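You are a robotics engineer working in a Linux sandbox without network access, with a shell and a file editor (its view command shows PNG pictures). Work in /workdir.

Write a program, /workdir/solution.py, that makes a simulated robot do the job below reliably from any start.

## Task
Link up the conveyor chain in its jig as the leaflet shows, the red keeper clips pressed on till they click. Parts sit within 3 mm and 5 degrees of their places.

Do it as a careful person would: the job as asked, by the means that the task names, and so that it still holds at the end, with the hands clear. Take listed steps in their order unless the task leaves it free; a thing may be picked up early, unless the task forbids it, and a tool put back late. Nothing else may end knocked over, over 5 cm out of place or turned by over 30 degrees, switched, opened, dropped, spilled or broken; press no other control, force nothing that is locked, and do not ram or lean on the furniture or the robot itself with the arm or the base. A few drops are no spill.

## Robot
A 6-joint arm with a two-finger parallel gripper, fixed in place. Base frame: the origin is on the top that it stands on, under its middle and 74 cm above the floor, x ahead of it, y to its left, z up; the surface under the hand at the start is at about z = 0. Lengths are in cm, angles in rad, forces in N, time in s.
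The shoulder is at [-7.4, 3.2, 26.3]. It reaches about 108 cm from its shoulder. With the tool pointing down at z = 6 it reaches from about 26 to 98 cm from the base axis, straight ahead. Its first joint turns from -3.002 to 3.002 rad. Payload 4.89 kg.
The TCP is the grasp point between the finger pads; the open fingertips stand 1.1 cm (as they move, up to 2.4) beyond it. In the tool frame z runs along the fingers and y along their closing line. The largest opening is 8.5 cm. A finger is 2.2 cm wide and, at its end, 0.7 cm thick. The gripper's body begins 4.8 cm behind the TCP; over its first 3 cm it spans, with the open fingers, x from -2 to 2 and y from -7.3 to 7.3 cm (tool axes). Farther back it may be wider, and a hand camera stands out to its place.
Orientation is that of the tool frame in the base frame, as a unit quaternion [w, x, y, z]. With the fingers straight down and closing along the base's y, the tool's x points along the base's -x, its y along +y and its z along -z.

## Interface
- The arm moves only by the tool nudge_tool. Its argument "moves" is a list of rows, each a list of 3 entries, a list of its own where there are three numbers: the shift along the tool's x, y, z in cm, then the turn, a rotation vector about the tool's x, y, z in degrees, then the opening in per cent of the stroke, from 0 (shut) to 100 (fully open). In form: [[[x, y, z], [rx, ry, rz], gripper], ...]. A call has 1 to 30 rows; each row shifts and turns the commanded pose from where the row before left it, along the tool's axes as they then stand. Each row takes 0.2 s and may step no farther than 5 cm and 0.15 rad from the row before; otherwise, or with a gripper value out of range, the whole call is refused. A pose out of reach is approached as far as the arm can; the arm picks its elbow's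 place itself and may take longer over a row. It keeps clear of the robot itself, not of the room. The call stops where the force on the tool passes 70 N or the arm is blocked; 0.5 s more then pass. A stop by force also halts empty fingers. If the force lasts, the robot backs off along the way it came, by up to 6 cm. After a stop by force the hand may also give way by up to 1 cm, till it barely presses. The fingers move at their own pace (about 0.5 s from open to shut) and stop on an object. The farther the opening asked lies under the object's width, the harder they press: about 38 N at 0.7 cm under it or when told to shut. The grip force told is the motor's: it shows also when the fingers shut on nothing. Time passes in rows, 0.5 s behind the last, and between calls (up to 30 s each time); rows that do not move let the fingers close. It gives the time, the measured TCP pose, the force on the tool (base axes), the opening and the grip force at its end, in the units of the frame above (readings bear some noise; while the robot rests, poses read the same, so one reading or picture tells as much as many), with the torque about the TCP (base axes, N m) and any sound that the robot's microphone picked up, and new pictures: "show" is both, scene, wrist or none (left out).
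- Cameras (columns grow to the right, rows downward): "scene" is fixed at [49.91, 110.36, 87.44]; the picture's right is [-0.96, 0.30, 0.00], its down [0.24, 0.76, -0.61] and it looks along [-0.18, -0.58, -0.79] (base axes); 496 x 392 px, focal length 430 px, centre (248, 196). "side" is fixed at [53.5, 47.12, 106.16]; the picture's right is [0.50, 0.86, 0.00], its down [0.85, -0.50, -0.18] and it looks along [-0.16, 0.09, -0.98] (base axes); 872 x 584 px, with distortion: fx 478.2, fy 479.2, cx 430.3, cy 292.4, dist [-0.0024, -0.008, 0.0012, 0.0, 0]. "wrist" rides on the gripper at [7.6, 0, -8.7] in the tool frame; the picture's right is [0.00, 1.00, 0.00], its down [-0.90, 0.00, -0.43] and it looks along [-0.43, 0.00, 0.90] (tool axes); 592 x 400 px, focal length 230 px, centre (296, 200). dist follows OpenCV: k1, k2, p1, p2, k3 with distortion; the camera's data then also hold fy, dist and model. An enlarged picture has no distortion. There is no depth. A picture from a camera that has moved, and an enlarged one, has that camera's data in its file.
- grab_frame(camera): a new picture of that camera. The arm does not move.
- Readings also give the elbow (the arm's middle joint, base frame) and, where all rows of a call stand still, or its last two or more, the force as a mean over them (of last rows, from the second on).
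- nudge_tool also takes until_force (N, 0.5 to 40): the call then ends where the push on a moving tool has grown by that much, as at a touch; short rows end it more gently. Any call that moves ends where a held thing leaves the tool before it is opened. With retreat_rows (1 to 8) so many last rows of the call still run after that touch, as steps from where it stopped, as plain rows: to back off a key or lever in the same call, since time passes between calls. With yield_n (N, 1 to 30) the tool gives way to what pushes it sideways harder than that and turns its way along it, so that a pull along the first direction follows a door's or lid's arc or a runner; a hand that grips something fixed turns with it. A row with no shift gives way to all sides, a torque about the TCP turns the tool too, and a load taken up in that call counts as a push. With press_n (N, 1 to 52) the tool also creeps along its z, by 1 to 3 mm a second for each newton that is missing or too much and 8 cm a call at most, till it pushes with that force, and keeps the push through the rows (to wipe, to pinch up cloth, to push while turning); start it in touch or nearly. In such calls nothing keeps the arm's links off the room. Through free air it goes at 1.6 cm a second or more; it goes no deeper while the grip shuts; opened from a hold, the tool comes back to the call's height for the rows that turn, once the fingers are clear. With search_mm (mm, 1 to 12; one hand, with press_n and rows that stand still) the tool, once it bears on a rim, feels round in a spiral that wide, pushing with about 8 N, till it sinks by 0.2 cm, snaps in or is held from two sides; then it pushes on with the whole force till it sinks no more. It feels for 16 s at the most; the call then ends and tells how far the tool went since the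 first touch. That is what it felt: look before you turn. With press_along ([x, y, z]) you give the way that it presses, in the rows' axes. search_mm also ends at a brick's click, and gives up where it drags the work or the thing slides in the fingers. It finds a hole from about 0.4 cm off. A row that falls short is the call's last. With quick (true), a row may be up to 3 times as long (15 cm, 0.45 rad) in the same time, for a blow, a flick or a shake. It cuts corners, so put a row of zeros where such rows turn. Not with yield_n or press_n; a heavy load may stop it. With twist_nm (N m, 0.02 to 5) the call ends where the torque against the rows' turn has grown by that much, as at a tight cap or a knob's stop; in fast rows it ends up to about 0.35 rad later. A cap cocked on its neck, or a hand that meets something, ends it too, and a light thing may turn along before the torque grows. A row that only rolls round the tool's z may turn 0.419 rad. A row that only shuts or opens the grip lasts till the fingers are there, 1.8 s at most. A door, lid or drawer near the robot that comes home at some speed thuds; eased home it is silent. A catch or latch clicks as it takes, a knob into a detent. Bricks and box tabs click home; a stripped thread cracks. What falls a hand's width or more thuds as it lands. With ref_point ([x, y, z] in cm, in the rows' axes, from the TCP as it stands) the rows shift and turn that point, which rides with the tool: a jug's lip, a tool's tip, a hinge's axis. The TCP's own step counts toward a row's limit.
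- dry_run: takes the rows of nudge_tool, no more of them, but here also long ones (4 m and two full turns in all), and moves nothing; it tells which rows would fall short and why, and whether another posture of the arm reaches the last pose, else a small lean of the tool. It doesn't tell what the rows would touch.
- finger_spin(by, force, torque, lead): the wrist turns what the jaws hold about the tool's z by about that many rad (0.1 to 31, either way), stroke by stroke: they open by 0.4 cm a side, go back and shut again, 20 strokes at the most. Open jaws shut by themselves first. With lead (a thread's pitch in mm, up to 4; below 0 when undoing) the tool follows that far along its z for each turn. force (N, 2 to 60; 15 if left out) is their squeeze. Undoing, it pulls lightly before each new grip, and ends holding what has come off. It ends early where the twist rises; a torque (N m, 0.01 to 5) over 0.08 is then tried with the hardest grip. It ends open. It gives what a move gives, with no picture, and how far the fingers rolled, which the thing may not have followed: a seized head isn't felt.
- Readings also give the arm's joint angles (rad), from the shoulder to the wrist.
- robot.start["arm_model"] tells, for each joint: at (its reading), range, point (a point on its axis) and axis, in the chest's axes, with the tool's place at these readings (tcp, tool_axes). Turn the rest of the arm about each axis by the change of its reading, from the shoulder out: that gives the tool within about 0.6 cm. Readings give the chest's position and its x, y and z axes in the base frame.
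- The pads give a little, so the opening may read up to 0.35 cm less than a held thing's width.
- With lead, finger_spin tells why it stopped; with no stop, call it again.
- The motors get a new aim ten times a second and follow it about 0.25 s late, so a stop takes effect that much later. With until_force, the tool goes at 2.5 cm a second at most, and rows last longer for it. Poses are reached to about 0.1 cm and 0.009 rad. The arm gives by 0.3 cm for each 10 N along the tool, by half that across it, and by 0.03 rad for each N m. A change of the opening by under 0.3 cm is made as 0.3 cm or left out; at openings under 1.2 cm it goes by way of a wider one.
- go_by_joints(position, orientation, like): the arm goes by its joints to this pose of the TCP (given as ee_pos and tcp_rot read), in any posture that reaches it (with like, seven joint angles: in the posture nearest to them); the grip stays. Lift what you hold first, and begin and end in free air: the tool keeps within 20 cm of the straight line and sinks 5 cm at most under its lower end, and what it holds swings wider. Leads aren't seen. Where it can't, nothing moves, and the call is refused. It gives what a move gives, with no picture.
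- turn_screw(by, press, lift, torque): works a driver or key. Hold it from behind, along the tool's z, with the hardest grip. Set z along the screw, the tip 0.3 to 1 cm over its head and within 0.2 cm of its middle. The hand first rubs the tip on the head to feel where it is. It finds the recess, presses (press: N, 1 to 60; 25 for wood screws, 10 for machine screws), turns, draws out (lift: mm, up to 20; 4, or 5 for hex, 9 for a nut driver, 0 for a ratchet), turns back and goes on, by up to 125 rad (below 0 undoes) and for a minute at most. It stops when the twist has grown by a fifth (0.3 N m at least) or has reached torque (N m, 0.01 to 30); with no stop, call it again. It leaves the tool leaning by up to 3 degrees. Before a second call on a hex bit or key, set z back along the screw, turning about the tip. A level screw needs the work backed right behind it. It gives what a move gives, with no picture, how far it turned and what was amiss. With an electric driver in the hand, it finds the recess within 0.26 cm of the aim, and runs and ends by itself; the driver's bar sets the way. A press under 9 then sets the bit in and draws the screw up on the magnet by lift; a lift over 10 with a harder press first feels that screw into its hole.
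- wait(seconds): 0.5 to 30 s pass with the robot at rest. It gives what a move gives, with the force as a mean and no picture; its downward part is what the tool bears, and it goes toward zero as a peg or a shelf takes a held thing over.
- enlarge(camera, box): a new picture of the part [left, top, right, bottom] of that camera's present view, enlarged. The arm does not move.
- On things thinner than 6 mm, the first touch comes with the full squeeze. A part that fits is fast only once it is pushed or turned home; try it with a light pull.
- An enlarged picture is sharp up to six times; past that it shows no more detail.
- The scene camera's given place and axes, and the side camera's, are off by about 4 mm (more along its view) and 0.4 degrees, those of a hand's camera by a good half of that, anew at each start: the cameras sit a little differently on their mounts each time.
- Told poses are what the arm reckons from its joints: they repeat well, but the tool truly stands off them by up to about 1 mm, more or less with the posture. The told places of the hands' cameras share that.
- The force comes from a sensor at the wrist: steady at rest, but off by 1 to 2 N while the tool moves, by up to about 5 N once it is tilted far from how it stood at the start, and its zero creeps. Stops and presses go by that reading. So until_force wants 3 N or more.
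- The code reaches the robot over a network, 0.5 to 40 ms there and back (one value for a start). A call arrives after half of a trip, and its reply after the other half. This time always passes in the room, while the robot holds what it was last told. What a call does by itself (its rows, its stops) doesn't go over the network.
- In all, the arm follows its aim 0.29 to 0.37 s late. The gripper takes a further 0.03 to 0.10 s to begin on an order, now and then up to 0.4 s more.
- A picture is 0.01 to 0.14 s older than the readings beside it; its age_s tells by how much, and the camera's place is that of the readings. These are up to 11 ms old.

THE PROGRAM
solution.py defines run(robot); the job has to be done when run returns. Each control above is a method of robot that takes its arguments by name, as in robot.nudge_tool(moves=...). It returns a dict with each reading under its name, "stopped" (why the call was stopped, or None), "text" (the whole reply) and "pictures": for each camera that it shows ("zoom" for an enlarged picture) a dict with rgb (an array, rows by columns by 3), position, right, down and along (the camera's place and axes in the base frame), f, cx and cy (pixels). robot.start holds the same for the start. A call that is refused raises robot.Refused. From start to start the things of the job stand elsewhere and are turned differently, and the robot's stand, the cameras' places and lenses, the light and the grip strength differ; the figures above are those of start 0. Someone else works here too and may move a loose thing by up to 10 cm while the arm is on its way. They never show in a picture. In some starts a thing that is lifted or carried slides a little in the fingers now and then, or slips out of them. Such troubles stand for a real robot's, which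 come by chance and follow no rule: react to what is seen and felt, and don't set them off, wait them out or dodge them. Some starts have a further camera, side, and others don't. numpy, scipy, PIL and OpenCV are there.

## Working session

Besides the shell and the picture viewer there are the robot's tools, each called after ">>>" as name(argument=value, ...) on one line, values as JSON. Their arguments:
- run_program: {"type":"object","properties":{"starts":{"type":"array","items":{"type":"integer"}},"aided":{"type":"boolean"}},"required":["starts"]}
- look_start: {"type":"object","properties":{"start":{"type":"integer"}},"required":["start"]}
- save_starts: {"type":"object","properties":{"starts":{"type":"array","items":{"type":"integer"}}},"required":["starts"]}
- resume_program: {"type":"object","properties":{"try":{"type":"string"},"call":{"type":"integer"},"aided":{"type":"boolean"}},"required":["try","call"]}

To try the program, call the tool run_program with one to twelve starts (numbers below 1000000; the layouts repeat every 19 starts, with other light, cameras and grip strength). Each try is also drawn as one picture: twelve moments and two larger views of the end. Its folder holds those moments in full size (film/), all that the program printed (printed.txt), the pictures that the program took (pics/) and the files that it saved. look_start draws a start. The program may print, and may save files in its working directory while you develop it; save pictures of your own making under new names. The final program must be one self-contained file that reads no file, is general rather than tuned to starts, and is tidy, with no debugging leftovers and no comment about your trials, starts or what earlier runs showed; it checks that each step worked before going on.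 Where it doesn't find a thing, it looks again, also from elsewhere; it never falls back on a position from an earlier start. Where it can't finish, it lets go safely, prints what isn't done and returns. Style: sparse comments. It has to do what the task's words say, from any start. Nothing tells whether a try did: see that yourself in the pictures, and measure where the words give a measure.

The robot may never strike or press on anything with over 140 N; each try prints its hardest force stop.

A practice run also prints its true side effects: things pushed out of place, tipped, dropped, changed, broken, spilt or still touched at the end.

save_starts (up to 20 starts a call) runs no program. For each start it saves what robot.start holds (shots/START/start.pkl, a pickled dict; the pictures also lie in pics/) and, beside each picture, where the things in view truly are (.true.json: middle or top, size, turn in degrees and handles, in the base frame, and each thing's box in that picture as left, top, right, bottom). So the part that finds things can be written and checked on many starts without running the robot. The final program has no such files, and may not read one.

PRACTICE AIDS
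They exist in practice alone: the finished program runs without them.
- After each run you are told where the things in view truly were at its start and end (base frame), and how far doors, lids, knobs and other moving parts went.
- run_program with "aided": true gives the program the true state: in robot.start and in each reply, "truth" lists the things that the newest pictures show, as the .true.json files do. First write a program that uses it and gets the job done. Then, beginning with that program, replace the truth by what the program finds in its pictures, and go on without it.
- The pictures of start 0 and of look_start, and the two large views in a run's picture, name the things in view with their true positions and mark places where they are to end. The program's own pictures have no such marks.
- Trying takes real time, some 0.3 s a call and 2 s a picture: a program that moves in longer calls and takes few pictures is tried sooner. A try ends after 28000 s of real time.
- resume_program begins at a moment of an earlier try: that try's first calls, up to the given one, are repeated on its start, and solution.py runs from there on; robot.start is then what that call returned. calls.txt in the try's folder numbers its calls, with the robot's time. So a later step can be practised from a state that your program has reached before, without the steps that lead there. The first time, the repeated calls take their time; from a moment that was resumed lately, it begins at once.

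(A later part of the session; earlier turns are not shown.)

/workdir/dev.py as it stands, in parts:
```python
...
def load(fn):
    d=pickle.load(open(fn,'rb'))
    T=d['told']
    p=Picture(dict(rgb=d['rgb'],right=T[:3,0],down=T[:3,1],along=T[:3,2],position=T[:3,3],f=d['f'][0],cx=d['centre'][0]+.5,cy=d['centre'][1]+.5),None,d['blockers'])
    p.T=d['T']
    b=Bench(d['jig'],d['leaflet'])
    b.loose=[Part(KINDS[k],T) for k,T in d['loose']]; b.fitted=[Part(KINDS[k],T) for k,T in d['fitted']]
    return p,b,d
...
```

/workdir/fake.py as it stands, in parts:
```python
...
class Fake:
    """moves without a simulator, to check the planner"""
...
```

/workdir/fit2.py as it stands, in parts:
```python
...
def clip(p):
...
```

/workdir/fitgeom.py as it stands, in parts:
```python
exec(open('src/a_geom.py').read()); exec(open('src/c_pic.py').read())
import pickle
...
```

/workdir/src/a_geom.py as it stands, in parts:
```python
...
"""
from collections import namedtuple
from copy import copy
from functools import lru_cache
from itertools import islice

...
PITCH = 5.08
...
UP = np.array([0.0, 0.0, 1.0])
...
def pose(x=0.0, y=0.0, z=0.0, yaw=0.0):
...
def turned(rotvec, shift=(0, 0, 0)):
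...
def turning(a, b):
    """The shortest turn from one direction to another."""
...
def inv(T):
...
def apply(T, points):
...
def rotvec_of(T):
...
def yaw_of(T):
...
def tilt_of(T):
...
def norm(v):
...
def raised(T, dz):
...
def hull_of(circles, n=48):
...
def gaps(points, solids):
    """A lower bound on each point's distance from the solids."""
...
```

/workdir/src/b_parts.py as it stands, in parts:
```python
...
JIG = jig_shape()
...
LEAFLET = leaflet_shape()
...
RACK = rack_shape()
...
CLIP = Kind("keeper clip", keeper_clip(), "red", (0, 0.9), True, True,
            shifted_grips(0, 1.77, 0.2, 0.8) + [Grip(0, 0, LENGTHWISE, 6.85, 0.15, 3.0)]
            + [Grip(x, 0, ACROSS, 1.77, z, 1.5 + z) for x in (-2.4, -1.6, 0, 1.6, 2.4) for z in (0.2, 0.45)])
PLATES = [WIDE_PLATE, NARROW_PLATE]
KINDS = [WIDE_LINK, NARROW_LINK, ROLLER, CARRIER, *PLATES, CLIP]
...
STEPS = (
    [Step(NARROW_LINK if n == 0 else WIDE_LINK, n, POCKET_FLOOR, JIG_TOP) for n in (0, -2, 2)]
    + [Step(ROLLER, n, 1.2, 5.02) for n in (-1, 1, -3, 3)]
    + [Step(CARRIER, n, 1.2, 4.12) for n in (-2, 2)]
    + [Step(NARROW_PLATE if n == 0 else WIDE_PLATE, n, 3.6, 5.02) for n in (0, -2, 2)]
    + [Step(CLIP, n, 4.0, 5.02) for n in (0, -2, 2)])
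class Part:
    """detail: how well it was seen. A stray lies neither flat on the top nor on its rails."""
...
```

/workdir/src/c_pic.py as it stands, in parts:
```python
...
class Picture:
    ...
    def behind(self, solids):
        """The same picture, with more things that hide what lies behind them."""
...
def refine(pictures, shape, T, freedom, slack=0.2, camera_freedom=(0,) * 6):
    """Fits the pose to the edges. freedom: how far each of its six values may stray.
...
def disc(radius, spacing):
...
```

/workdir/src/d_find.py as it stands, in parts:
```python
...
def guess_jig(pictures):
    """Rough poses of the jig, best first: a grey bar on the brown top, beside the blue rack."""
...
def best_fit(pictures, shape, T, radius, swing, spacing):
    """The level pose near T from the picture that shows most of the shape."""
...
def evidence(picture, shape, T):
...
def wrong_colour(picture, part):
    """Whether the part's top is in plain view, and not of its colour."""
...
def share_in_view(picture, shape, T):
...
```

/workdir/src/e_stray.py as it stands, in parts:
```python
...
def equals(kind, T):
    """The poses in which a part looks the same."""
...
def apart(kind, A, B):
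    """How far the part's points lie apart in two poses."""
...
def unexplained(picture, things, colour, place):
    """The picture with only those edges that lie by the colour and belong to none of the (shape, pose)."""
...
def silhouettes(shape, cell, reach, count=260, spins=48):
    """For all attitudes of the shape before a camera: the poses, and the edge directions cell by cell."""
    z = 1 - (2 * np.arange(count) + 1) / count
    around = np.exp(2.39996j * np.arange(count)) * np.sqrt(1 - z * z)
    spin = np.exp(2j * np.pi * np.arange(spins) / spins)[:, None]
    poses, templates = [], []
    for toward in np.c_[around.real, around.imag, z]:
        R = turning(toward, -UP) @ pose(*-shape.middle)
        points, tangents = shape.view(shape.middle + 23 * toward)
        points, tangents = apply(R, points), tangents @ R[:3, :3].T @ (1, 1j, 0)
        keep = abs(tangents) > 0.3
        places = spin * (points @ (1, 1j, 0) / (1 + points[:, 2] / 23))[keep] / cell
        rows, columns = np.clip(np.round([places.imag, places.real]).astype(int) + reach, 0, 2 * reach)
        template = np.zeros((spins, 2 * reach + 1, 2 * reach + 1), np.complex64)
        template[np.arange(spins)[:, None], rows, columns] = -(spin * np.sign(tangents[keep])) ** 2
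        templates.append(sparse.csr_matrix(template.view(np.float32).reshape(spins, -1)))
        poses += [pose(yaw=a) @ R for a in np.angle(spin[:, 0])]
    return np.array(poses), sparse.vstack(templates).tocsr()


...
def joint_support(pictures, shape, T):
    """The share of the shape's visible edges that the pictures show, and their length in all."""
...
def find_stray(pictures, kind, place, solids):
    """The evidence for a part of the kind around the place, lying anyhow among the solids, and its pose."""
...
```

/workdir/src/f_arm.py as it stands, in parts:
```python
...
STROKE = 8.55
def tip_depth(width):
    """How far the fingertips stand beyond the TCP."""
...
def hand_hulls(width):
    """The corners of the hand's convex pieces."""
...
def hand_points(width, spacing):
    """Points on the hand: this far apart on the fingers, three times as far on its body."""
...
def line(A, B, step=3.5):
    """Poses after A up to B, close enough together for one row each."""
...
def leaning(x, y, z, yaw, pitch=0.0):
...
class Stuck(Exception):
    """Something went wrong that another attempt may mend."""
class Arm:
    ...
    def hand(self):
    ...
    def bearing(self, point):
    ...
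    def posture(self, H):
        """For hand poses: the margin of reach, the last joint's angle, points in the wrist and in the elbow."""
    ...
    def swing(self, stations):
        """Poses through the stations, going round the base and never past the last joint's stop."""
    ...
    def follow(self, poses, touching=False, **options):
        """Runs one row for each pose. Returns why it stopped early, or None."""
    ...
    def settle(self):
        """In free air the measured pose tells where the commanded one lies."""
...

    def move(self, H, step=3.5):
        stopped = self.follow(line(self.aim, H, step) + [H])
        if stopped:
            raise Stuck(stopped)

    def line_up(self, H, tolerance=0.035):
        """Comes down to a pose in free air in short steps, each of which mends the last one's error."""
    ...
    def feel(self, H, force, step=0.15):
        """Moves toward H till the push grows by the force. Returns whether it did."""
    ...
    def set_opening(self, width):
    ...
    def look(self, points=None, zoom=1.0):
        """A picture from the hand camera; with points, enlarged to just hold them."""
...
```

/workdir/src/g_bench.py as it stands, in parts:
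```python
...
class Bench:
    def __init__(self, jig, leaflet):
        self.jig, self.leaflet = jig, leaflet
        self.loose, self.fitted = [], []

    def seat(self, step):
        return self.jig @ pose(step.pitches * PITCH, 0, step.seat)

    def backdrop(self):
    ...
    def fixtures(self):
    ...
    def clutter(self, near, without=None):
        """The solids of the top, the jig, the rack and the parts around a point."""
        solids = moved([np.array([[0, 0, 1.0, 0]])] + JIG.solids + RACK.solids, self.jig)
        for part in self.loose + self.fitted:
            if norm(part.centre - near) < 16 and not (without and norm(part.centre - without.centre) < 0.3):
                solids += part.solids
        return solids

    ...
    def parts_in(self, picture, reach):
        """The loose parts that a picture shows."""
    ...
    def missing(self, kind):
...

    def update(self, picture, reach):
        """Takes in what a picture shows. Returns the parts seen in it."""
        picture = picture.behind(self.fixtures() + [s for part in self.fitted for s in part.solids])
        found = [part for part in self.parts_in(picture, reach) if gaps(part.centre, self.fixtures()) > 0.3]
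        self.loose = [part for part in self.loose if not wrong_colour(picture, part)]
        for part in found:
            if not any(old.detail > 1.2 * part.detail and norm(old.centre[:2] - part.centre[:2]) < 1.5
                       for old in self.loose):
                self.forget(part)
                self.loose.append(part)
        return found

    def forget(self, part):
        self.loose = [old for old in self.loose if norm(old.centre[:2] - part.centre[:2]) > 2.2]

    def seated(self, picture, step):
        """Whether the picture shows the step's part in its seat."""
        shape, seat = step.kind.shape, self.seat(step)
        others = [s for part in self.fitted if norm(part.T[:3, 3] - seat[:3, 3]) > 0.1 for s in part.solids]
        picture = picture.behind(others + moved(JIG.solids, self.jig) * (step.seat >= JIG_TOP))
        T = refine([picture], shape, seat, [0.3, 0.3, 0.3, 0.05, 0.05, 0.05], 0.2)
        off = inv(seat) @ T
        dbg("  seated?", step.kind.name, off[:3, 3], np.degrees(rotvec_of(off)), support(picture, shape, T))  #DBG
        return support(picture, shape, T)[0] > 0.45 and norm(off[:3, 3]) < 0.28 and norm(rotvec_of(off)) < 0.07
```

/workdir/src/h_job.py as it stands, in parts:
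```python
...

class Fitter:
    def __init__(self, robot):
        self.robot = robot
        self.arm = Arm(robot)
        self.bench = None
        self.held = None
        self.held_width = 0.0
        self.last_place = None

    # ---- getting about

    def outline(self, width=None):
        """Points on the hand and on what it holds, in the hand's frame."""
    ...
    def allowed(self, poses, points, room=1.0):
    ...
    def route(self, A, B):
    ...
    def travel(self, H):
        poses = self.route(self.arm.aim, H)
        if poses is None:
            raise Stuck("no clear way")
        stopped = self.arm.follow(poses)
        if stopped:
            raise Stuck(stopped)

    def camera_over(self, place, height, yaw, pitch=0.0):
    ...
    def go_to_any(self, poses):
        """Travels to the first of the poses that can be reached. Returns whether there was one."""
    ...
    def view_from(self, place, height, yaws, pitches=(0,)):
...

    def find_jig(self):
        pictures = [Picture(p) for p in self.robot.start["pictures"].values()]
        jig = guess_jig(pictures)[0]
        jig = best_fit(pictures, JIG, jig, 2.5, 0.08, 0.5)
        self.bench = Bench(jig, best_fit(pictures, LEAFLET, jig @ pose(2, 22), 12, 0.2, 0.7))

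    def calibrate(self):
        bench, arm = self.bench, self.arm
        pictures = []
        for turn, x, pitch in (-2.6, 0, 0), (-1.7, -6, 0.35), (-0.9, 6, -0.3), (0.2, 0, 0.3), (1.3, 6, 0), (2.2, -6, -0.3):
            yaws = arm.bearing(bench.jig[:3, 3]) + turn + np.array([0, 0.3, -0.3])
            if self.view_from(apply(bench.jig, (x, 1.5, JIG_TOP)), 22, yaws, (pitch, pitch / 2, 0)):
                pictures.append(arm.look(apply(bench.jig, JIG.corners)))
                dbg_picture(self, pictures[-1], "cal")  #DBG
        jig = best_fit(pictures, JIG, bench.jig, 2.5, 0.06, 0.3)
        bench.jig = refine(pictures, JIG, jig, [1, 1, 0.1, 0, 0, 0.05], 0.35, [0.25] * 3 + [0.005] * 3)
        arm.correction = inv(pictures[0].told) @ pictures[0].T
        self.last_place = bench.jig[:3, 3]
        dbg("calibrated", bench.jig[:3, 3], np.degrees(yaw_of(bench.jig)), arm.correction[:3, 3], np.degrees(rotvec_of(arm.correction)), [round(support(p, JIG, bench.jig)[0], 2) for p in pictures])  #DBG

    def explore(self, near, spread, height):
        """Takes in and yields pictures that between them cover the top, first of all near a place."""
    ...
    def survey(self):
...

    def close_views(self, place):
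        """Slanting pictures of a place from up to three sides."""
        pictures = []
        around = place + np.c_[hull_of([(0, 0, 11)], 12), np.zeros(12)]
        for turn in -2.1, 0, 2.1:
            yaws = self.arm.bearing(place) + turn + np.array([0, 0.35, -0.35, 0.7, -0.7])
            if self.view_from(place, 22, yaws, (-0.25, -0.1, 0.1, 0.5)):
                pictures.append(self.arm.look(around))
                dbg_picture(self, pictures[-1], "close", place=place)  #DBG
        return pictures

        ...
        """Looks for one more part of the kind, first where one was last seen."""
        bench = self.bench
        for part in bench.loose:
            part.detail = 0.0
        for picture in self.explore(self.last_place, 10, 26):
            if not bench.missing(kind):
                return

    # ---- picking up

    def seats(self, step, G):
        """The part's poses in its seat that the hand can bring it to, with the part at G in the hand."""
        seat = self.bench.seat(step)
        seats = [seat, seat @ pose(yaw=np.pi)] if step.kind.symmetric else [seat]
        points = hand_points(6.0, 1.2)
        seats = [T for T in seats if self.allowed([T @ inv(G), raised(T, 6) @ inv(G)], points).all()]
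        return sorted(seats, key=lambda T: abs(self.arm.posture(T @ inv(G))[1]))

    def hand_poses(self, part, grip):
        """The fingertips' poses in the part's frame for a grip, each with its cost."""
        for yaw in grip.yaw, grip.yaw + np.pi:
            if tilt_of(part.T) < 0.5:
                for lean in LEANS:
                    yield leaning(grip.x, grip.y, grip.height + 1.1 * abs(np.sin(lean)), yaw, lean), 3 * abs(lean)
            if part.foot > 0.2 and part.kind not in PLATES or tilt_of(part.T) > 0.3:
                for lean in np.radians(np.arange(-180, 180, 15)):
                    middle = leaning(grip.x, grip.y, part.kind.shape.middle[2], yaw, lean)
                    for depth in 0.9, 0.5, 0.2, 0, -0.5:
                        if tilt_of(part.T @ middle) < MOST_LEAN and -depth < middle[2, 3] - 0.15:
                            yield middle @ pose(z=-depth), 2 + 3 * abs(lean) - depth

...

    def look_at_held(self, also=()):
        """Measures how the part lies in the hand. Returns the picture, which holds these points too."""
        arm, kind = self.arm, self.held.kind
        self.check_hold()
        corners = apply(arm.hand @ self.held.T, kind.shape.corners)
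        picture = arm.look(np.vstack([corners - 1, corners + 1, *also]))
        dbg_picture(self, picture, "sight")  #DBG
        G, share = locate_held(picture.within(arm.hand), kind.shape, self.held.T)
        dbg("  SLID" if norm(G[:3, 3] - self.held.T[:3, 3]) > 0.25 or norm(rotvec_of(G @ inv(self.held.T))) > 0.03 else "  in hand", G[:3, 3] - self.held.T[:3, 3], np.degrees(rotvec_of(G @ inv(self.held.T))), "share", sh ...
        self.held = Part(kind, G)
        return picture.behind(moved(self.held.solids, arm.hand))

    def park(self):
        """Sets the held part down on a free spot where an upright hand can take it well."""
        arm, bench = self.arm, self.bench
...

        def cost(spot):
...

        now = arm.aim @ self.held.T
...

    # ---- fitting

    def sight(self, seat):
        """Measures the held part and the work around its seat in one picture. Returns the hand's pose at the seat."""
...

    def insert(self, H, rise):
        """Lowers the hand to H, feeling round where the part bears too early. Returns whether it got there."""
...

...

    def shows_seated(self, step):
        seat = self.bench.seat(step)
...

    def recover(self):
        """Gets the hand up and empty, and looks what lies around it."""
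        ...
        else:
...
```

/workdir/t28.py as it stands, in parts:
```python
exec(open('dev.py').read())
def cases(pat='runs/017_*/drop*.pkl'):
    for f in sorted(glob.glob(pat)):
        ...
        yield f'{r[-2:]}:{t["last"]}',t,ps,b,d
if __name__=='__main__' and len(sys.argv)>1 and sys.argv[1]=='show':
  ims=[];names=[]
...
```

```bash
cd /workdir; python - <<'E'
p='src/e_stray.py'; s=open(p).read()
s=s.replace("-(spin * np.sign(tangents[keep])) ** 2","-(spin * np.exp(1j * np.angle(tangents[keep]))) ** 2")
open(p,'w').write(s)

p='src/g_bench.py'; s=open(p).read()
s=s.replace('''        self.loose, self.fitted = [], []

    def seat(self, step):
        return self.jig @ pose(step.pitches * PITCH, 0, step.seat)
''','''        self.loose, self.done = [], []

    def seat(self, step):
        return self.jig @ pose(step.pitches * PITCH, 0, step.seat)

    @property
    def fitted(self):
        return [Part(step.kind, self.seat(step)) for step in self.done]
''')
s=s.replace('''            if norm(part.centre - near) < 16 and not (without and norm(part.centre - without.centre) < 0.3):
''','''            if norm(part.centre - near) < 18 and not (without and norm(part.centre - without.centre) < 0.3):
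''')
old=s[s.index("    def update(self, picture"):s.index("    def seated(self")]
new='''    def update(self, picture, reach):
        """Takes in what a picture shows. Returns the parts seen in it."""
        strays = [part for part in self.loose if part.stray]
        picture = picture.behind(self.fixtures() + [s for part in self.fitted + strays for s in part.solids])
        found = [part for part in self.parts_in(picture, reach) if gaps(part.centre, self.fixtures()) > 0.3]
        self.loose = [part for part in self.loose if part.stray or not wrong_colour(picture, part)]
        for part in found:
            if not any(old.stray and norm(old.centre[:2] - part.centre[:2]) < 2.2
                       or old.detail > 1.2 * part.detail and norm(old.centre[:2] - part.centre[:2]) < 1.5
                       for old in self.loose):
                self.loose = [old for old in self.loose if norm(old.centre[:2] - part.centre[:2]) > 2.2] + [part]
        return found

    def forget(self, part):
        self.loose = [old for old in self.loose if old.kind is not part.kind or norm(old.centre - part.centre) > 1.5]

    def recheck(self, pictures):
        """Corrects the loose parts that the pictures show well, and forgets those that have gone."""
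        for part in self.loose:
            shape, others = part.kind.shape, self.clutter(part.centre, part)[1:]
            views = [p.behind(others) for p in pictures if share_in_view(p, shape, part.T) > 0.8]
            if views:
                self.forget(part)
                T = refine(views, shape, part.T, [0.5, 0.5, 0, 0, 0, 0.1], 0.3)
                if joint_support(views, shape, T)[0] > 0.42 and not part.stray:
                    self.loose.append(Part(part.kind, T, part.detail))
                else: dbg("  forgot", part.kind.name, part.centre, joint_support(views, shape, T))  #DBG

    def search(self, pictures, place):
        """Finds the missing parts that lie around a place, in whatever attitude."""
        pictures = [picture.behind(self.fixtures()) for picture in pictures]
        self.recheck(pictures)
        while kinds := list(filter(self.missing, KINDS)):
            things = [(JIG, self.jig), (RACK, self.jig)] + [(p.kind.shape, p.T) for p in self.loose + self.fitted]
            fits = [(kind, *find_stray([unexplained(p, things, kind.colour, place) for p in pictures],
                                       kind, place, self.clutter(place))) for kind in kinds]
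            kind, weight, T = max(fits, key=lambda fit: fit[1])
            dbg("  search", [(k.name, round(w, 1)) for k, w, _ in fits], *([] if T is None else [apply(T, kind.shape.middle), "jig", apply(inv(self.jig) @ T, kind.shape.middle), "tilt", np.degrees(tilt_of(T))]))  #DBG
            if weight < 4.5:
                return
            if tilt_of(T) < 0.08 and abs(T[2, 3] - self.jig[2, 3]) < 0.3:
                self.loose.append(Part(kind, pose(*T[:2, 3], self.jig[2, 3], yaw_of(T))))
            else:
                self.loose.append(Part(kind, T, stray=True))

    def way_free(self, part):
        """The shortest level shift after which a part can be lifted straight out."""
        points, clutter = apply(part.T, part.kind.shape.points[::3]), self.clutter(part.centre, part)
        least = min(gaps(points, clutter).min(), 0) - 0.1
        for shift in sorted(disc(3.5, 0.5), key=norm) if part.stray else []:
            path = np.vstack([np.linspace(0.1 * UP, 0.1 * UP + shift, 7), shift + np.outer(np.arange(1, 14), 0.3 * UP)])
            if all(gaps(points + d, clutter).min() > least for d in path):
                return shift
        return np.zeros(3)

    def uncovered(self):
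        """The steps done whose parts nothing holds down yet."""
        return [step for step in self.done if step.kind is not CLIP and not any(
            abs(other.pitches - step.pitches) <= 1 and other.seat > step.seat for other in self.done)]

'''
s=s.replace(old,new); open(p,'w').write(s)

p='dev.py'; s=open(p).read()
s=s.replace("b.fitted=[Part(KINDS[k],T) for k,T in d['fitted']]","b.done=[min((s for s in STEPS if s.kind is KINDS[k]),key=lambda s:norm(b.seat(s)[:3,3]-T[:3,3])) for k,T in d['fitted']]")
open(p,'w').write(s)

p='src/h_job.py'; s=open(p).read()
head=s[:s.index("class Fitter:")]
s=s.replace(head,'''

# ---------------------------------------------------------------- ways to hold a part

LEANS = np.radians([0, -12, 12, -20, 20, -28, 28, -35, 35, -42, 42])
MOST_LEAN = 0.8
# G is the part's pose in the hand. A direct grasp is one in which the part can be fitted.
Grasp = namedtuple("Grasp", "part G width cost direct opening slide", defaults=(0.0, None))


def way_out(H):
    """The steepest way up that runs between the pads."""
    way = UP - H[2, 1] * H[:3, 1]
    return way / norm(way)


def backed(H, distance):
    return pose(*distance * way_out(H)) @ H


def grips_on(part):
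    """The usual grips for a part that lies about flat: the fingertips' pose on it, the width and the cost."""
    for grip in part.kind.grips if tilt_of(part.T) < 0.5 else []:
        for yaw, lean in product((grip.yaw, grip.yaw + np.pi), LEANS):
            tips = leaning(grip.x, grip.y, grip.height + 1.1 * abs(np.sin(lean)), yaw, lean)
            yield tips, grip.width, grip.cost + 3 * abs(lean)


def pinches_on(part):
    """The same for any attitude: the fingers close across one of the part's pieces, or across them all."""
    shape = part.kind.shape
    pieces = np.array(shape.boxes)
    groups = [(group[:, 0].min(0), group[:, 1].max(0)) for group in (pieces, pieces[-len(shape.rounds):])]
    for low, high in np.unique(np.round([*pieces, *groups], 2), axis=0):
        for turn, width in zip(([0, 0, np.pi / 2], [0, 0, 0], [np.pi / 2, 0, 0]), high - low):
            for side, lean in product((0, np.pi), np.radians(np.arange(0, 360, 15))):
                middle = turned(turn, (low + high) / 2) @ leaning(0, 0, 0, side, lean)
                slant = tilt_of(part.T @ middle)
                if slant > MOST_LEAN or width > STROKE - 0.5:
                    continue
                askew = min(tilt_of(T) for T in equals(part.kind, inv(middle)))
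                for x, depth in product((0, -0.7, 0.7, -1.5, 1.5, -2.4, 2.4), (1.2, 0.8, 0.45, 0.15, -0.2, -0.7, -1.4, -2.2)):
                    tips = middle @ pose(x, 0, -depth)
                    off = norm(apply(tips, (0, 0, 1)) - shape.middle)
                    yield tips, width, 1 + slant + 3 * max(askew - 0.7, 0) + 0.4 * off


def bites(shape, G, width):
    """Whether both pads bear on the part, opposite each other."""
    x, z = (v.ravel() for v in np.meshgrid(np.arange(-0.8, 0.9, 0.2), np.arange(0.28, 3, 0.2) - tip_depth(width)))
    inside = [gaps(apply(inv(G), np.c_[x, np.full(len(x), side * (width / 2 - 0.08)), z]), shape.solids) < 0
              for side in (-1, 1)]
    return np.all(inside, 0).sum() >= 3


def set_down(kind, G, opening):
    """The hand's pose that sets a part down at the origin, as near to flat as it can lean, and the part's."""
    G = min(equals(kind, G), key=tilt_of)
    axis = rotvec_of(turning(G[:3, 2], UP)) / max(tilt_of(G), 1e-6)
    for lean in np.linspace(min(tilt_of(G), 0.95), 0, 12):
        R = turned(lean * axis)
        foot = apply(R @ G, kind.shape.corners)[:, 2].min()
        tips = min(apply(R, np.vstack(hand_hulls(width)))[:, 2].min() for width in (opening, max(opening - 1.4, 0)))
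        if tips > foot - 1.0:
            break
    H = pose(*-apply(R @ G, kind.shape.middle)[:2], -min(foot, tips - 0.1)) @ R
    return H, H @ G


# ---------------------------------------------------------------- the job

TRAVEL_HEIGHT = 6.5


''')
s=s.replace('''        self.last_place = None
''','''        self.last_place = None
        self.failed = []
''')
old=s[s.index("    def find_jig(self)"):s.index("    def calibrate(self)")]
s=s.replace(old,'''    def find_jig(self):
        arm = self.arm
        pictures = [Picture(p) for p in self.robot.start["pictures"].values()]
        for roll in 0.0, -2.0, 2.0, None:
            for guess in guess_jig(pictures):
                jig = best_fit(pictures, JIG, guess, 2.5, 0.08, 0.5)
                if max(evidence(picture, JIG, jig) for picture in pictures) > 8:
                    self.bench = Bench(jig, best_fit(pictures, LEAFLET, jig @ pose(2, 22), 12, 0.2, 0.7))
                    return
            if roll is not None:
                H = pose(*arm.aim[:3, 3] + 2 * UP)
                arm.run(arm.swing([arm.aim, H @ pose(yaw=arm.posture(H)[1] - roll)]))
                pictures += [arm.look(), Picture(self.robot.grab_frame(camera="scene")["pictures"]["scene"])]
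        raise Stuck("the jig is nowhere to be seen")

''')
s=s.replace('''        stopped = self.arm.follow(poses)
        if stopped:
            raise Stuck(stopped)
''','''        self.arm.run(poses)
''')
s=s.replace('''        jig = best_fit(pictures, JIG, bench.jig, 2.5, 0.06, 0.3)
        bench.jig = refine(pictures, JIG, jig, [1, 1, 0.1, 0, 0, 0.05], 0.35, [0.25] * 3 + [0.005] * 3)
''','''        if len(pictures) < 2:
            raise Stuck("the hand can't get a view of the jig")
        jig = best_fit(pictures, JIG, bench.jig, 2.5, 0.06, 0.3)
        jig = refine(pictures, JIG, jig, [1, 1, 0.1, 0, 0, 0.05], 0.35, [0.25] * 3 + [0.005] * 3)
        if joint_support(pictures, JIG, jig)[0] < 0.4:
            raise Stuck("the hand's pictures don't agree on the jig")
        bench.jig = jig
''')
old=s[s.index("    def close_views(self"):s.index("    # ---- picking up")]
s=s.replace(old,'''    def search(self, place):
        """Looks for the missing parts around a place, in slanting pictures from three sides."""
        pictures = []
        place = np.r_[place[:2], self.bench.jig[2, 3] + 2]
        around = place + np.c_[hull_of([(0, 0, 13)], 12), np.zeros(12)]
        for turn in -2.1, 0, 2.1:
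            yaws = self.arm.bearing(place) + turn + np.array([0, 0.35, -0.35, 0.7, -0.7])
            if self.view_from(place, 22, yaws, (-0.25, -0.1, 0.1, 0.5)):
                pictures.append(self.arm.look(around))
                dbg_picture(self, pictures[-1], "close", place=place)  #DBG
        if len(pictures) > 1:
            self.bench.search(pictures, place)

    def hunt(self, kind):
        """Looks for a part of the kind: where it was lost, then all over the top, then closely all round."""
        bench, lost = self.bench, self.last_place
        self.search(lost)
        if bench.missing(kind):
            for part in bench.loose:
                part.detail = 0.0
            for _ in self.explore(lost, 10, 26):
                if not bench.missing(kind):
                    return
        places = apply(bench.jig, [(x, y, 0) for x in range(-28, 43, 14) for y in (-24, -11, 2, 14)])
        for place in sorted(places, key=lambda p: norm(p - lost))[:10]:
            if bench.missing(kind):
                self.search(place)

''')
old=s[s.index("    def hand_poses(self"):s.index("    def look_at_held(self")]
s=s.replace(old,'''    def grasps(self, part, step):
        """The grasps on a part, cheapest first, whether or not there is room for them."""
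        options, roll = [], self.arm.posture(self.arm.aim)[1]
        for tips, width, cost in chain(grips_on(part), pinches_on(part) if part.stray else []):
            G = inv(tips @ pose(z=tip_depth(width)))
            H = part.T @ inv(G)
            direct = not part.stray and cost < 1 and tilt_of(G) < 0.01 and bool(self.seats(step, G))
            cost += 0.05 * abs(self.arm.posture(H)[1] - roll) + 2 * (not direct)
            cost += sum(1.5 for F in self.failed if norm(F[:3, 3] - H[:3, 3]) < 1.2 and F[:3, 1] @ H[:3, 1] > 0.9)
            options.append(Grasp(part, G, width, cost, direct))
        return sorted(options, key=lambda option: option.cost)

    def best_grasp(self, part, step):
        """The cheapest grasp with room for the fingers, or None."""
        clutter, slide = self.bench.clutter(part.centre, part), self.bench.way_free(part)
        best = None
        for option in self.grasps(part, step):
            if best and best.cost < option.cost:
                break
            H, width = part.T @ inv(option.G), option.width
            if (part.stray and not bites(part.kind.shape, option.G, width) and tilt_of(option.G) > 0.01
                    or gaps(apply(H, hand_points(round(width + 0.2, 1), 0.35)), part.solids).min() < -0.02
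                    or not self.allowed([H, self.above(option)], hand_points(round(width + 1, 1), 1.2), 0.5).all()):
                continue
            for spare, cost in [(0.7, 0)] if part.kind in PLATES and width > 1 else [(1.6, 0), (1.0, 0.2), (0.6, 0.6)]:
                opening = np.clip(width + spare, 1.25, STROKE)
                points = apply(H, hand_points(round(opening, 1), 0.35))
                points = points[points[:, 2] < part.centre[2] + 6]
                out = way_out(H)
                gap = min(gaps(points, part.solids).min() + 0.1,
                          *(gaps(points + d, clutter).min() for d in (0.25 * out, 1.75 * out, 0.25 * out + slide)))
                cost += option.cost + 20 * max(0.28 - gap, 0)
                if gap > 0.05 and not (best and best.cost <= cost):
                    best = option._replace(cost=cost, opening=opening, slide=slide)
        return best

    def choose(self, step):
        """The grasp to make next: strays are cleared first, from the top down."""
        for part in sorted((part for part in self.bench.loose if part.stray), key=lambda part: -part.centre[2]):
            if grasp := self.best_grasp(part, step):
                return grasp
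        grasps = [self.best_grasp(part, step) for part in self.bench.loose if part.kind is step.kind and not part.stray]
        seat = self.bench.seat(step)[:3, 3]
        return min(filter(None, grasps), key=lambda g: g.cost + 0.01 * norm(g.part.centre - seat), default=None)

    def above(self, grasp):
        H = grasp.part.T @ inv(grasp.G)
        return backed(H, (max(TRAVEL_HEIGHT - grasp.part.foot, 4.0) + grasp.part.stray) / way_out(H)[2])

    def approach(self, step):
        """Brings the open hand over a part. Returns the grasp as seen afresh from there."""
        arm, bench = self.arm, self.bench
        for _ in range(4):
            grasp = self.choose(step)
            if not grasp:
                for part in bench.loose:
                    if part.kind is step.kind:
                        bench.forget(part)
                        self.last_place = part.centre
                raise Stuck("none found that can be picked up")
            self.last_place = grasp.part.centre
            arm.opening = grasp.opening
            self.travel(self.above(grasp))
            if grasp.part.stray:
                return grasp
            picture = arm.look()
            dbg_picture(self, picture, "pick")  #DBG
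            bench.forget(grasp.part)
            seen = [part for part in bench.update(picture, 16) if part.kind is step.kind
                    and norm(part.centre - grasp.part.centre) < 1.5]
            if not seen: dbg("NOT WHERE IT WAS", step.kind.name, grasp.part.centre)  #DBG
            if not seen and bench.missing(step.kind):
                raise Stuck("it is no longer where it was")
            grasp = seen and self.best_grasp(seen[0], step)
            if grasp and norm(rotvec_of(self.above(grasp) @ inv(arm.aim))) < 0.3:
                return grasp
        raise Stuck("no steady look at it")

    def pick(self, grasp):
        arm, part = self.arm, grasp.part
        dbg("pick", part.kind.name, "STRAY" * part.stray, part.centre, np.degrees(yaw_of(part.T)), "w", grasp.width, "cost", grasp.cost, "open", grasp.opening, "direct", grasp.direct, "lean", np.degrees(tilt_of(part.T @ inv(grasp.G))), "askew", np.degrees(tilt_of(grasp.G)), "slide", grasp.slide)  #DBG
        H = part.T @ inv(grasp.G)
        self.bench.forget(part)
        self.failed.append(H)
        arm.opening = grasp.opening
        arm.move(self.above(grasp))
        if not arm.feel(backed(H, 0.6), 5, 0.3):
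            arm.settle()
            # A thin plate is only caught with the fingertips resting on what it lies on.
            arm.feel(backed(H, -0.25 if part.kind in PLATES else 0), 3.5, 0.1)
        if arm.hand[2, 3] > H[2, 3] + 0.25:
            raise Stuck("the fingers met something on the way down")
        arm.set_opening(max(grasp.width - 1.0, 0))
        dbg("  gripped", arm.width, arm.now["grasp_force"], "off", (inv(H) @ arm.hand)[:3, 3], arm.now["wrist_force"])  #DBG
        if not max(grasp.width - 0.4, 0.15) < arm.width < grasp.width + (0.6 if part.stray else 0.25):
            arm.set_opening(grasp.opening)
            raise Stuck("the grip missed")
        self.held, self.held_width = Part(part.kind, grasp.G), arm.width
        if part.stray:
            free = pose(*grasp.slide + 0.1 * UP) @ arm.aim
            if arm.feel(free, 10, 0.3) or arm.feel(raised(free, 3.5), 10, 0.3):
                self.let_go()
                raise Stuck("it is caught")
        self.failed.pop()
        arm.move(pose(*grasp.slide) @ self.above(grasp), 1.5)
        self.check_hold()

    def holding(self):
        return self.held and self.arm.width > max(self.held_width - 0.4, 0.15)

    def check_hold(self):
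        if not self.holding():
            raise Stuck("the held thing left the fingers")

    def rise(self):
        H = self.arm.aim
        lowest = apply(H, self.outline())[:, 2].min()
        self.arm.move(backed(H, max(TRAVEL_HEIGHT - lowest, 0.5) / way_out(H)[2]), 1.5)

    def let_go(self, spare=0.9):
        self.last_place = apply(self.arm.hand, self.held.centre)
        self.arm.set_opening(self.held_width + spare)
        self.held = None
        self.rise()

''')
old=s[s.index("    def park(self)"):s.index("    # ---- fitting")]
s=s.replace(old,'''    def free_spots(self):
        """Places on the top within easy reach, the roomiest and nearest first."""
        arm, bench = self.arm, self.bench
        spots = [apply(bench.jig, (x, y, 0)) for x in range(-30, 31, 3) for y in range(-27, -11, 3)]

        def cost(spot):
            room = min([14] + [norm(part.centre[:2] - spot[:2]) for part in bench.loose])
            return 0.1 * norm(spot - arm.aim[:3, 3]) - room + 0.1 * norm(spot - bench.jig[:3, 3])

        return sorted((spot for spot in spots if 42 < norm(spot[:2] - arm.axis[:2]) < 78), key=cost)

    def park(self):
        """Sets the held part down on a free spot, as flat as can be, where it can be taken to be fitted."""
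        arm, bench, kind = self.arm, self.bench, self.held.kind
        step = next(step for step in STEPS if step.kind is kind and step not in bench.done)
        self.look_at_held()
        opening = min(self.held_width + 1.4, STROKE)
        down, T = set_down(kind, self.held.T, opening)
        for spot, turn in product(self.free_spots()[:20], (0, 0.8, -0.8, 1.6, -1.6, 2.4, -2.4, np.pi)):
            yaw = yaw_of(arm.aim @ inv(down)) + arm.bearing(spot) - arm.bearing(arm.aim[:3, 3]) + turn
            H = pose(*spot, yaw) @ down
            over = backed(H, TRAVEL_HEIGHT / way_out(H)[2])
            part = Part(kind, pose(*spot, yaw + yaw_of(T)) @ pose(*-kind.shape.middle[:2]))
            if not (self.allowed([H, over], self.outline()).all()
                    and gaps(apply(H, hand_points(round(opening, 1), 1.2)), bench.clutter(spot)[1:]).min() > 1
                    and self.route(arm.aim, over) and getattr(self.best_grasp(part, step), "direct", False)):
                continue
            self.travel(over)
            self.check_hold()
            arm.move(backed(H, 3))
            arm.feel(backed(H, -0.4 if T[2, 3] < 0.05 else 0), 4, 0.25)
            dbg("  parked", spot, "dz", arm.hand[2, 3] - H[2, 3], "lean", np.degrees(tilt_of(H)), "tilt", np.degrees(tilt_of(T)), "drop", Part(kind, T).foot)  #DBG
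            if tilt_of(T) < 0.2 and Part(kind, T).foot < 0.5:
                bench.loose.append(part)
            return self.let_go(1.4)
        raise Stuck("no free spot")

''')
old=s[s.index("    def insert(self"):s.index("    def shows_seated(self")]
s=s.replace(old,'''    def insert(self, H, rise, slack):
        """Lowers the hand to H, feeling round where the part bears too early. Returns whether it got there."""
        arm = self.arm
        arm.line_up(raised(H, rise + 0.3))
        dbg("  lined up", (inv(H) @ arm.hand)[:3, 3])  #DBG
        for _ in range(2):
            arm.feel(raised(arm.aim, H[2, 3] - arm.aim[2, 3] - 0.35), 5)
            dbg("  down", (inv(H) @ arm.hand)[:3, 3], arm.now["wrist_force"])  #DBG
            if arm.hand[2, 3] - H[2, 3] > slack:
                arm.follow([arm.aim] * 3, press_n=8, search_mm=3)
                dbg("  search", (inv(H) @ arm.hand)[:3, 3], arm.now["wrist_force"])  #DBG
            self.check_hold()
            if arm.hand[2, 3] - H[2, 3] < slack:
                return True
        return False

    def fit(self, step):
        arm = self.arm
        seats = self.seats(step, self.held.T)
        if not seats:
            raise Stuck("the seat is out of reach in this grip")
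        seat, rise = seats[0], step.entry - step.seat
        self.travel(raised(seat, TRAVEL_HEIGHT - step.seat) @ inv(self.held.T))
        for _ in range(4):
            arm.move(raised(seat, rise + 1.2) @ inv(self.held.T), 1.0)
            if self.insert(self.sight(seat), rise, 0.4 if step.kind is CLIP else 0.25):
                break
            dbg("  RETRY")  #DBG
            arm.move(raised(arm.aim, 0.5), 0.5)
        else:
            raise Stuck("it won't go in")
        if step.kind is CLIP and not self.clicked():
            arm.feel(raised(arm.aim, -1.5), 28, 0.1)
        self.let_go()
        if not self.confirm(step):
            raise Stuck("it is not in its seat")

    def clicked(self):
        return "snap" in self.arm.heard

    def press_clip(self, step):
        """Presses on the middle of a clip with the fingers shut."""
        arm, seat = self.arm, self.bench.seat(step)
        dbg("  PRESS")  #DBG
        arm.set_opening(0)
        over = raised(seat, CLIP.face[1] + tip_depth(0) + 2)
        if self.go_to_any(over @ pose(yaw=turn) for turn in (0, np.pi, np.pi / 2, -np.pi / 2)):
            arm.feel(raised(arm.aim, -3.6), 35, 0.1)
            self.rise()

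    def confirm(self, step):
        """Notes the step as done if its part is in its seat. Returns whether it is."""
        seated = self.shows_seated(step)
        if step.kind is CLIP and not (seated and self.clicked()):
            self.press_clip(step)
            seated = self.shows_seated(step) or self.clicked()
        if seated:
            self.bench.forget(Part(step.kind, self.bench.seat(step)))
            self.bench.done.append(step)
            if step.kind is CLIP: dbg("  heard", self.arm.heard or "NOTHING")  #DBG
            self.arm.heard = ""
        return seated

''')
old=s[s.index("    def recover(self"):]
s=s.replace(old,'''    def review(self, place):
        """After a fall, looks whether the parts fitted around there still sit right."""
        for step in self.bench.uncovered():
            seat = self.bench.seat(step)[:3, 3]
            if norm(seat[:2] - place[:2]) < 9 and not self.shows_seated(step):
                dbg("  UNSEATED", step.kind.name, step.pitches)  #DBG
                self.bench.done.remove(step)
                self.last_place = seat

    # ---- the whole job

    def advance(self, step):
        """Does one thing toward the step: fits its part, lays one ready, or clears a stray away."""
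        bench = self.bench
        if bench.missing(step.kind):
            self.hunt(step.kind)
        if any(part.kind is step.kind and apart(part.kind, part.T, bench.seat(step)) < 0.7
               for part in bench.loose) and self.confirm(step):
            return
        grasp = self.approach(step)
        self.pick(grasp)
        if grasp.direct:
            return self.fit(step)
        self.park()
        if grasp.part.stray:
            self.review(grasp.part.centre)

    def recover(self):
        """Gets the hand up and empty."""
        if self.held and not self.holding():
            # The fall lies a few rows back.
            self.last_place = apply(self.arm.trail[0], self.held.centre)
            self.held = None
        self.rise()
        if self.held:
            self.park()

    def work(self):
        self.find_jig()
        self.arm.set_opening(0)
        self.calibrate()
        self.survey()
        attempts, troubled = Counter(), False
        while left := [step for step in STEPS if step not in self.bench.done]:
            step = left[0]
            attempts[STEPS.index(step)] += 1
            if attempts[STEPS.index(step)] > 16:
                raise Stuck("too many attempts")
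            try:
                if troubled:
                    self.recover()
                troubled = False
                dbg("=====", step.kind.name, step.pitches)  #DBG
                self.advance(step)
            except Stuck as trouble:
                print(f"{step.kind.name}: {trouble}"[:80])
                dbg("TROUBLE", step.kind.name, trouble, "hand", self.arm.hand[:3, 3], "jig", apply(inv(self.bench.jig), self.arm.hand[:3, 3]))  #DBG
                troubled = True

    def withdraw(self):
        """Leaves the hand empty and clear of the work."""
        arm = self.arm
        try:
            self.recover()
        except Stuck:
            if self.held:
                arm.feel(raised(arm.aim, -apply(arm.aim, self.outline())[:, 2].min()), 4, 0.25)
                self.let_go()
        if self.bench:
            self.go_to_any(raised(arm.aim, dz) for dz in (8, 4))


def run(robot):
    fitter = Fitter(robot)
    for stage in fitter.work, fitter.withdraw:
        try:
            stage()
        except (Stuck, robot.Refused) as trouble:
            print(f"Stopped: {trouble}")
    left = [step for step in STEPS if not fitter.bench or step not in fitter.bench.done]
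    for step in left:
        print(f"Not done: the {step.kind.name} at {step.pitches} pitches from the jig's middle")
    if not left:
        print("The chain is linked up and its three clips are on.")
''')
open(p,'w').write(s)

p='src/f_arm.py'; s=open(p).read()
s=s.replace('''    def move(self, H, step=3.5):
        stopped = self.follow(line(self.aim, H, step) + [H])
        if stopped:
            raise Stuck(stopped)
''','''    def run(self, poses):
        if stopped := self.follow(poses):
            raise Stuck(stopped)

    def move(self, H, step=3.5):
        self.run(line(self.aim, H, step) + [H])
''')
open(p,'w').write(s)
p='src/a_geom.py'; s=open(p).read()
s=s.replace("from collections import namedtuple","from collections import Counter, namedtuple").replace("from itertools import islice","from itertools import chain, islice, product")
open(p,'w').write(s)
E
cat > t30.py <<'E'
import sys; a=sys.argv[1:]; sys.argv=sys.argv[:1]
exec(open('fake.py').read()); src=open('t28.py').read(); exec(src[src.index('def cases'):src.index("if __name__")])
import os
def dbg(*a): print('     ',*[round(float(x),2) if isinstance(x,(float,np.floating)) else x for x in a])
def dbg_picture(*a,**k): pass
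def dbg_call(*a,**k): pass
for name,t,ps,b,d in cases(a[0] if a else 'runs/01[67]_*/drop*.pkl'):
    kind=KINDS[t['kind']]; t0=time.time()
    print(name,kind.name,'tilt',t['tilt'],t['centre'])
    cache=f'tmp/stray_{name}.pkl'
    if not os.path.exists(cache):
        b.search(ps,np.r_[d['place'][:2],2]); pickle.dump([(KINDS.index(q.kind),q.T,q.stray) for q in b.loose],open(cache,'wb'))
    b.loose=[Part(KINDS[k],T,0,s) for k,T,s in pickle.load(open(cache,'rb'))]
    q=min(b.loose,key=lambda q:norm(q.centre-t['centre'])); t1=time.time()
    j=Fitter(Fake(0)); j.bench=b; j.arm.aim=d['hand']
    g=j.best_grasp(q,next(s for s in STEPS if s.kind is q.kind))
    if g:
        H,T=set_down(q.kind,g.G,min(g.width+1.4,STROKE))
        print(f'   {q.kind.name} err {norm(q.centre-t["centre"]):.2f} stray {q.stray} w {g.width:.2f} cost {g.cost:.1f} open {g.opening:.1f} lean {np.degrees(tilt_of(q.T@inv(g.G))):.0f} askew {np.degrees(tilt_of(g.G)):.0f} slide {g.slide} -> lean {np.degrees(tilt_of(H)):.0f} tilt {np.degrees(tilt_of(T)):.0f} drop {Part(q.kind,T).foot:.1f} | {t1-t0:.0f}s {time.time()-t1:.0f}s',flush=True)
    else: print('   NO GRASP',q.kind.name,q.stray,norm(q.centre-t['centre']),round(time.time()-t1))
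E
(python t30.py 'runs/017_*/drop*.pkl' > tmp/o1.txt 2>&1 &) ; OMP_NUM_THREADS=1 timeout 570 python t30.py 'runs/016_*/drop*.pkl' > tmp/o2.txt 2>&1; cat tmp/o1.txt | cut -c1-220
```

```text
34:24 wide pin link tilt 0 [65.9, -20.1, 3.3]
        search [('wide pin link', np.float64(23.2))] [ 65.863 -20.115   3.222] jig [10.874 -2.643  3.233] tilt 0.19
   wide pin link err 0.09 stray True w 5.87 cost 2.0 open 7.5 lean 0 askew 0 slide [0. 0. 0.] -> lean 0 tilt 0 drop 0.0 | 20s 1s
34:29 roller link tilt 89 [52.7, -12.8, 2.6]
        search [('wide pin link', 0.0), ('roller link', np.float64(25.3))] [ 52.721 -12.847   2.625] jig [-2.235  4.686  2.636] tilt 89.62
        search [('wide pin link', 0.0)]
   roller link err 0.06 stray True w 2.40 cost 5.7 open 4.0 lean 1 askew 90 slide [0. 0. 0.] -> lean 45 tilt 45 drop 1.1 | 57s 5s
34:34 vee carrier tilt 90 [44.8, -18.4, 3.2]
        search [('wide pin link', 0.0), ('roller link', np.float64(20.1)), ('vee carrier', np.float64(19.1))] [ 52.703 -12.777   2.576] jig [-2.252  4.755  2.587] tilt 89.42
        search [('wide pin link', 0.0), ('vee carrier', np.float64(19.1))] [ 44.738 -18.388   3.158] jig [-10.243  -0.819   3.169] tilt 89.88
        search [('wide pin link', 0.0)]
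   vee carrier err 0.08 stray True w 4.80 cost 4.6 open 6.4 lean 45 askew 135 slide [0. 0. 0.] -> lean 45 tilt 0 drop 0.0 | 107s 1s
39:50 narrow side plate tilt 11 [67.8, -23.8, 4.2]
        search [('narrow side plate', np.float64(11.7))] [ 67.713 -23.777   4.196] jig [9.789 3.583 4.215] tilt 10.35
   narrow side plate err 0.09 stray True w 2.29 cost 2.0 open 3.0 lean 10 askew 0 slide [0. 0. 0.] -> lean 0 tilt 0 drop 0.1 | 9s 0s
39:55 keeper clip tilt 42 [50.7, -12.2, 3.3]
        forgot wide side plate [60.406 -2.433  1.381] (np.float64(0.39909939995659316), np.float64(100.68))
        search [('wide side plate', np.float64(7.9)), ('narrow side plate', np.float64(5.5)), ('keeper clip', np.float64(10.2))] [ 50.603 -12.114   3.309] jig [-10.557  -0.265   3.328] tilt 41.23
        search [('wide side plate', np.float64(7.9)), ('narrow side plate', np.float64(5.5))] [60.476 -2.347  1.441] jig [-10.479  13.622   1.46 ] tilt 2.73
        search [('narrow side plate', 0.0)]
   keeper clip err 0.13 stray True w 6.84 cost 3.9 open 8.4 lean 29 askew 30 slide [0. 0. 0.] -> lean 30 tilt 0 drop 0.3 | 65s 2s
39:60 keeper clip tilt 21 [65.1, -12.5, 1.4]
        search [('narrow side plate', 0.0), ('keeper clip', np.float64(14.5))] [ 65.042 -12.399   1.418] jig [-0.144  9.741  1.438] tilt 20.89
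        search [('narrow side plate', 0.0), ('keeper clip', 0.0)]
   keeper clip err 0.12 stray True w 1.77 cost 2.2 open 2.8 lean 21 askew 0 slide [0. 0. 0.] -> lean 0 tilt 0 drop 0.0 | 33s 0s
42:43 narrow side plate tilt 180 [59.7, -17.6, 1.4]
        search [('narrow side plate', np.float64(9.4))] [ 59.783 -17.652   1.412] jig [-0.327  2.245  1.34 ] tilt 1.75
   narrow side plate err 0.10 stray True w 2.29 cost 3.5 open 3.0 lean 2 askew 0 slide [0.  0.5 0. ] -> lean 0 tilt 0 drop 0.1 | 9s 1s
42:48 keeper clip tilt 0 [71.7, -26.3, 1.7]
        search [('narrow side plate', np.float64(6.4)), ('keeper clip', np.float64(9.4))] [ 71.766 -26.27    1.698] jig [14.249  4.569  1.626] tilt 1.03
        search [('narrow side plate', np.float64(6.5))] [ 59.729 -17.626   1.435] jig [-0.383  2.226  1.364] tilt 0.61
   keeper clip err 0.07 stray True w 1.76 cost 4.4 open 3.4 lean 1 askew 0 slide [0. 0. 0.] -> lean 0 tilt 0 drop 0.0 | 27s 14s
42:53 keeper clip tilt 22 [56.2, -6.9, 1.7]
        search [('narrow side plate', np.float64(8.0)), ('keeper clip', np.float64(13.3))] [56.326 -6.904  1.728] jig [-10.352   7.439   1.657] tilt 22.08
        search [('narrow side plate', np.float64(8.0)), ('keeper clip', 0.0)] [ 59.86  -17.672   1.414] jig [-0.257  2.285  1.343] tilt 0.52
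        search [('keeper clip', 0.0)]
   keeper clip err 0.13 stray True w 1.77 cost 2.1 open 3.4 lean 22 askew 0 slide [0. 0. 0.] -> lean 0 tilt 0 drop 0.0 | 35s 0s
43:35 roller link tilt 89 [27.2, 45.9, 2.0]
        search [('roller link', np.float64(23.5))] [27.253 45.989  1.984] jig [-9.021 -4.723  2.05 ] tilt 88.52
   roller link err 0.10 stray True w 7.92 cost 5.0 open 8.6 lean 31 askew 60 slide [0. 0. 0.] -> lean 45 tilt 15 drop 0.4 | 15s 3s
43:40 narrow side plate tilt 90 [21.2, 63.8, 2.3]
        search [('roller link', 0.0), ('narrow side plate', np.float64(8.9))] [21.092 64.001  2.325] jig [8.973 1.492 2.391] tilt 76.05
        search [('roller link', 0.0)]
   narrow side plate err 0.23 stray True w 7.36 cost 4.7 open 8.1 lean 16 askew 60 slide [0. 0. 0.] -> lean 30 tilt 30 drop 1.0 | 36s 0s
43:45 vee carrier tilt 180 [31.3, 61.0, 1.2]
        search [('roller link', np.float64(11.0)), ('vee carrier', np.float64(23.0)), ('narrow side plate', np.float64(11.4))] [31.317 60.978  1.163] jig [ 5.981 -8.741  1.229] tilt 0.61
        search [('roller link', np.float64(11.0)), ('narrow side plate', np.float64(11.4))] [21.292 63.813  2.26 ] jig [8.786 1.292 2.326] tilt 89.96
        search [('roller link', np.float64(11.0))] [27.229 45.94   1.992] jig [-9.069 -4.699  2.058] tilt 89.37
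   vee carrier err 0.12 stray False w 4.80 cost 0.1 open 6.4 lean 0 askew 0 slide [0. 0. 0.] -> lean 0 tilt 0 drop 0.0 | 76s 0s
44:38 vee carrier tilt 0 [44.9, 1.4, 2.8]
        forgot wide side plate [44.433  0.768  1.344] (np.float64(0.3444130008244822), np.float64(154.07999999999998))
        search [('vee carrier', np.float64(16.7)), ('wide side plate', np.float64(7.5))] [44.967  1.294  2.824] jig [-10.075  13.913   2.88 ] tilt 0.41
        search [('wide side plate', np.float64(10.0))] [44.589  0.909  1.458] jig [-10.452  13.527   1.513] tilt 0.58
   vee carrier err 0.13 stray True w 4.80 cost 2.0 open 6.4 lean 0 askew 0 slide [0. 0. 0.] -> lean 0 tilt 0 drop 0.0 | 44s 1s
```

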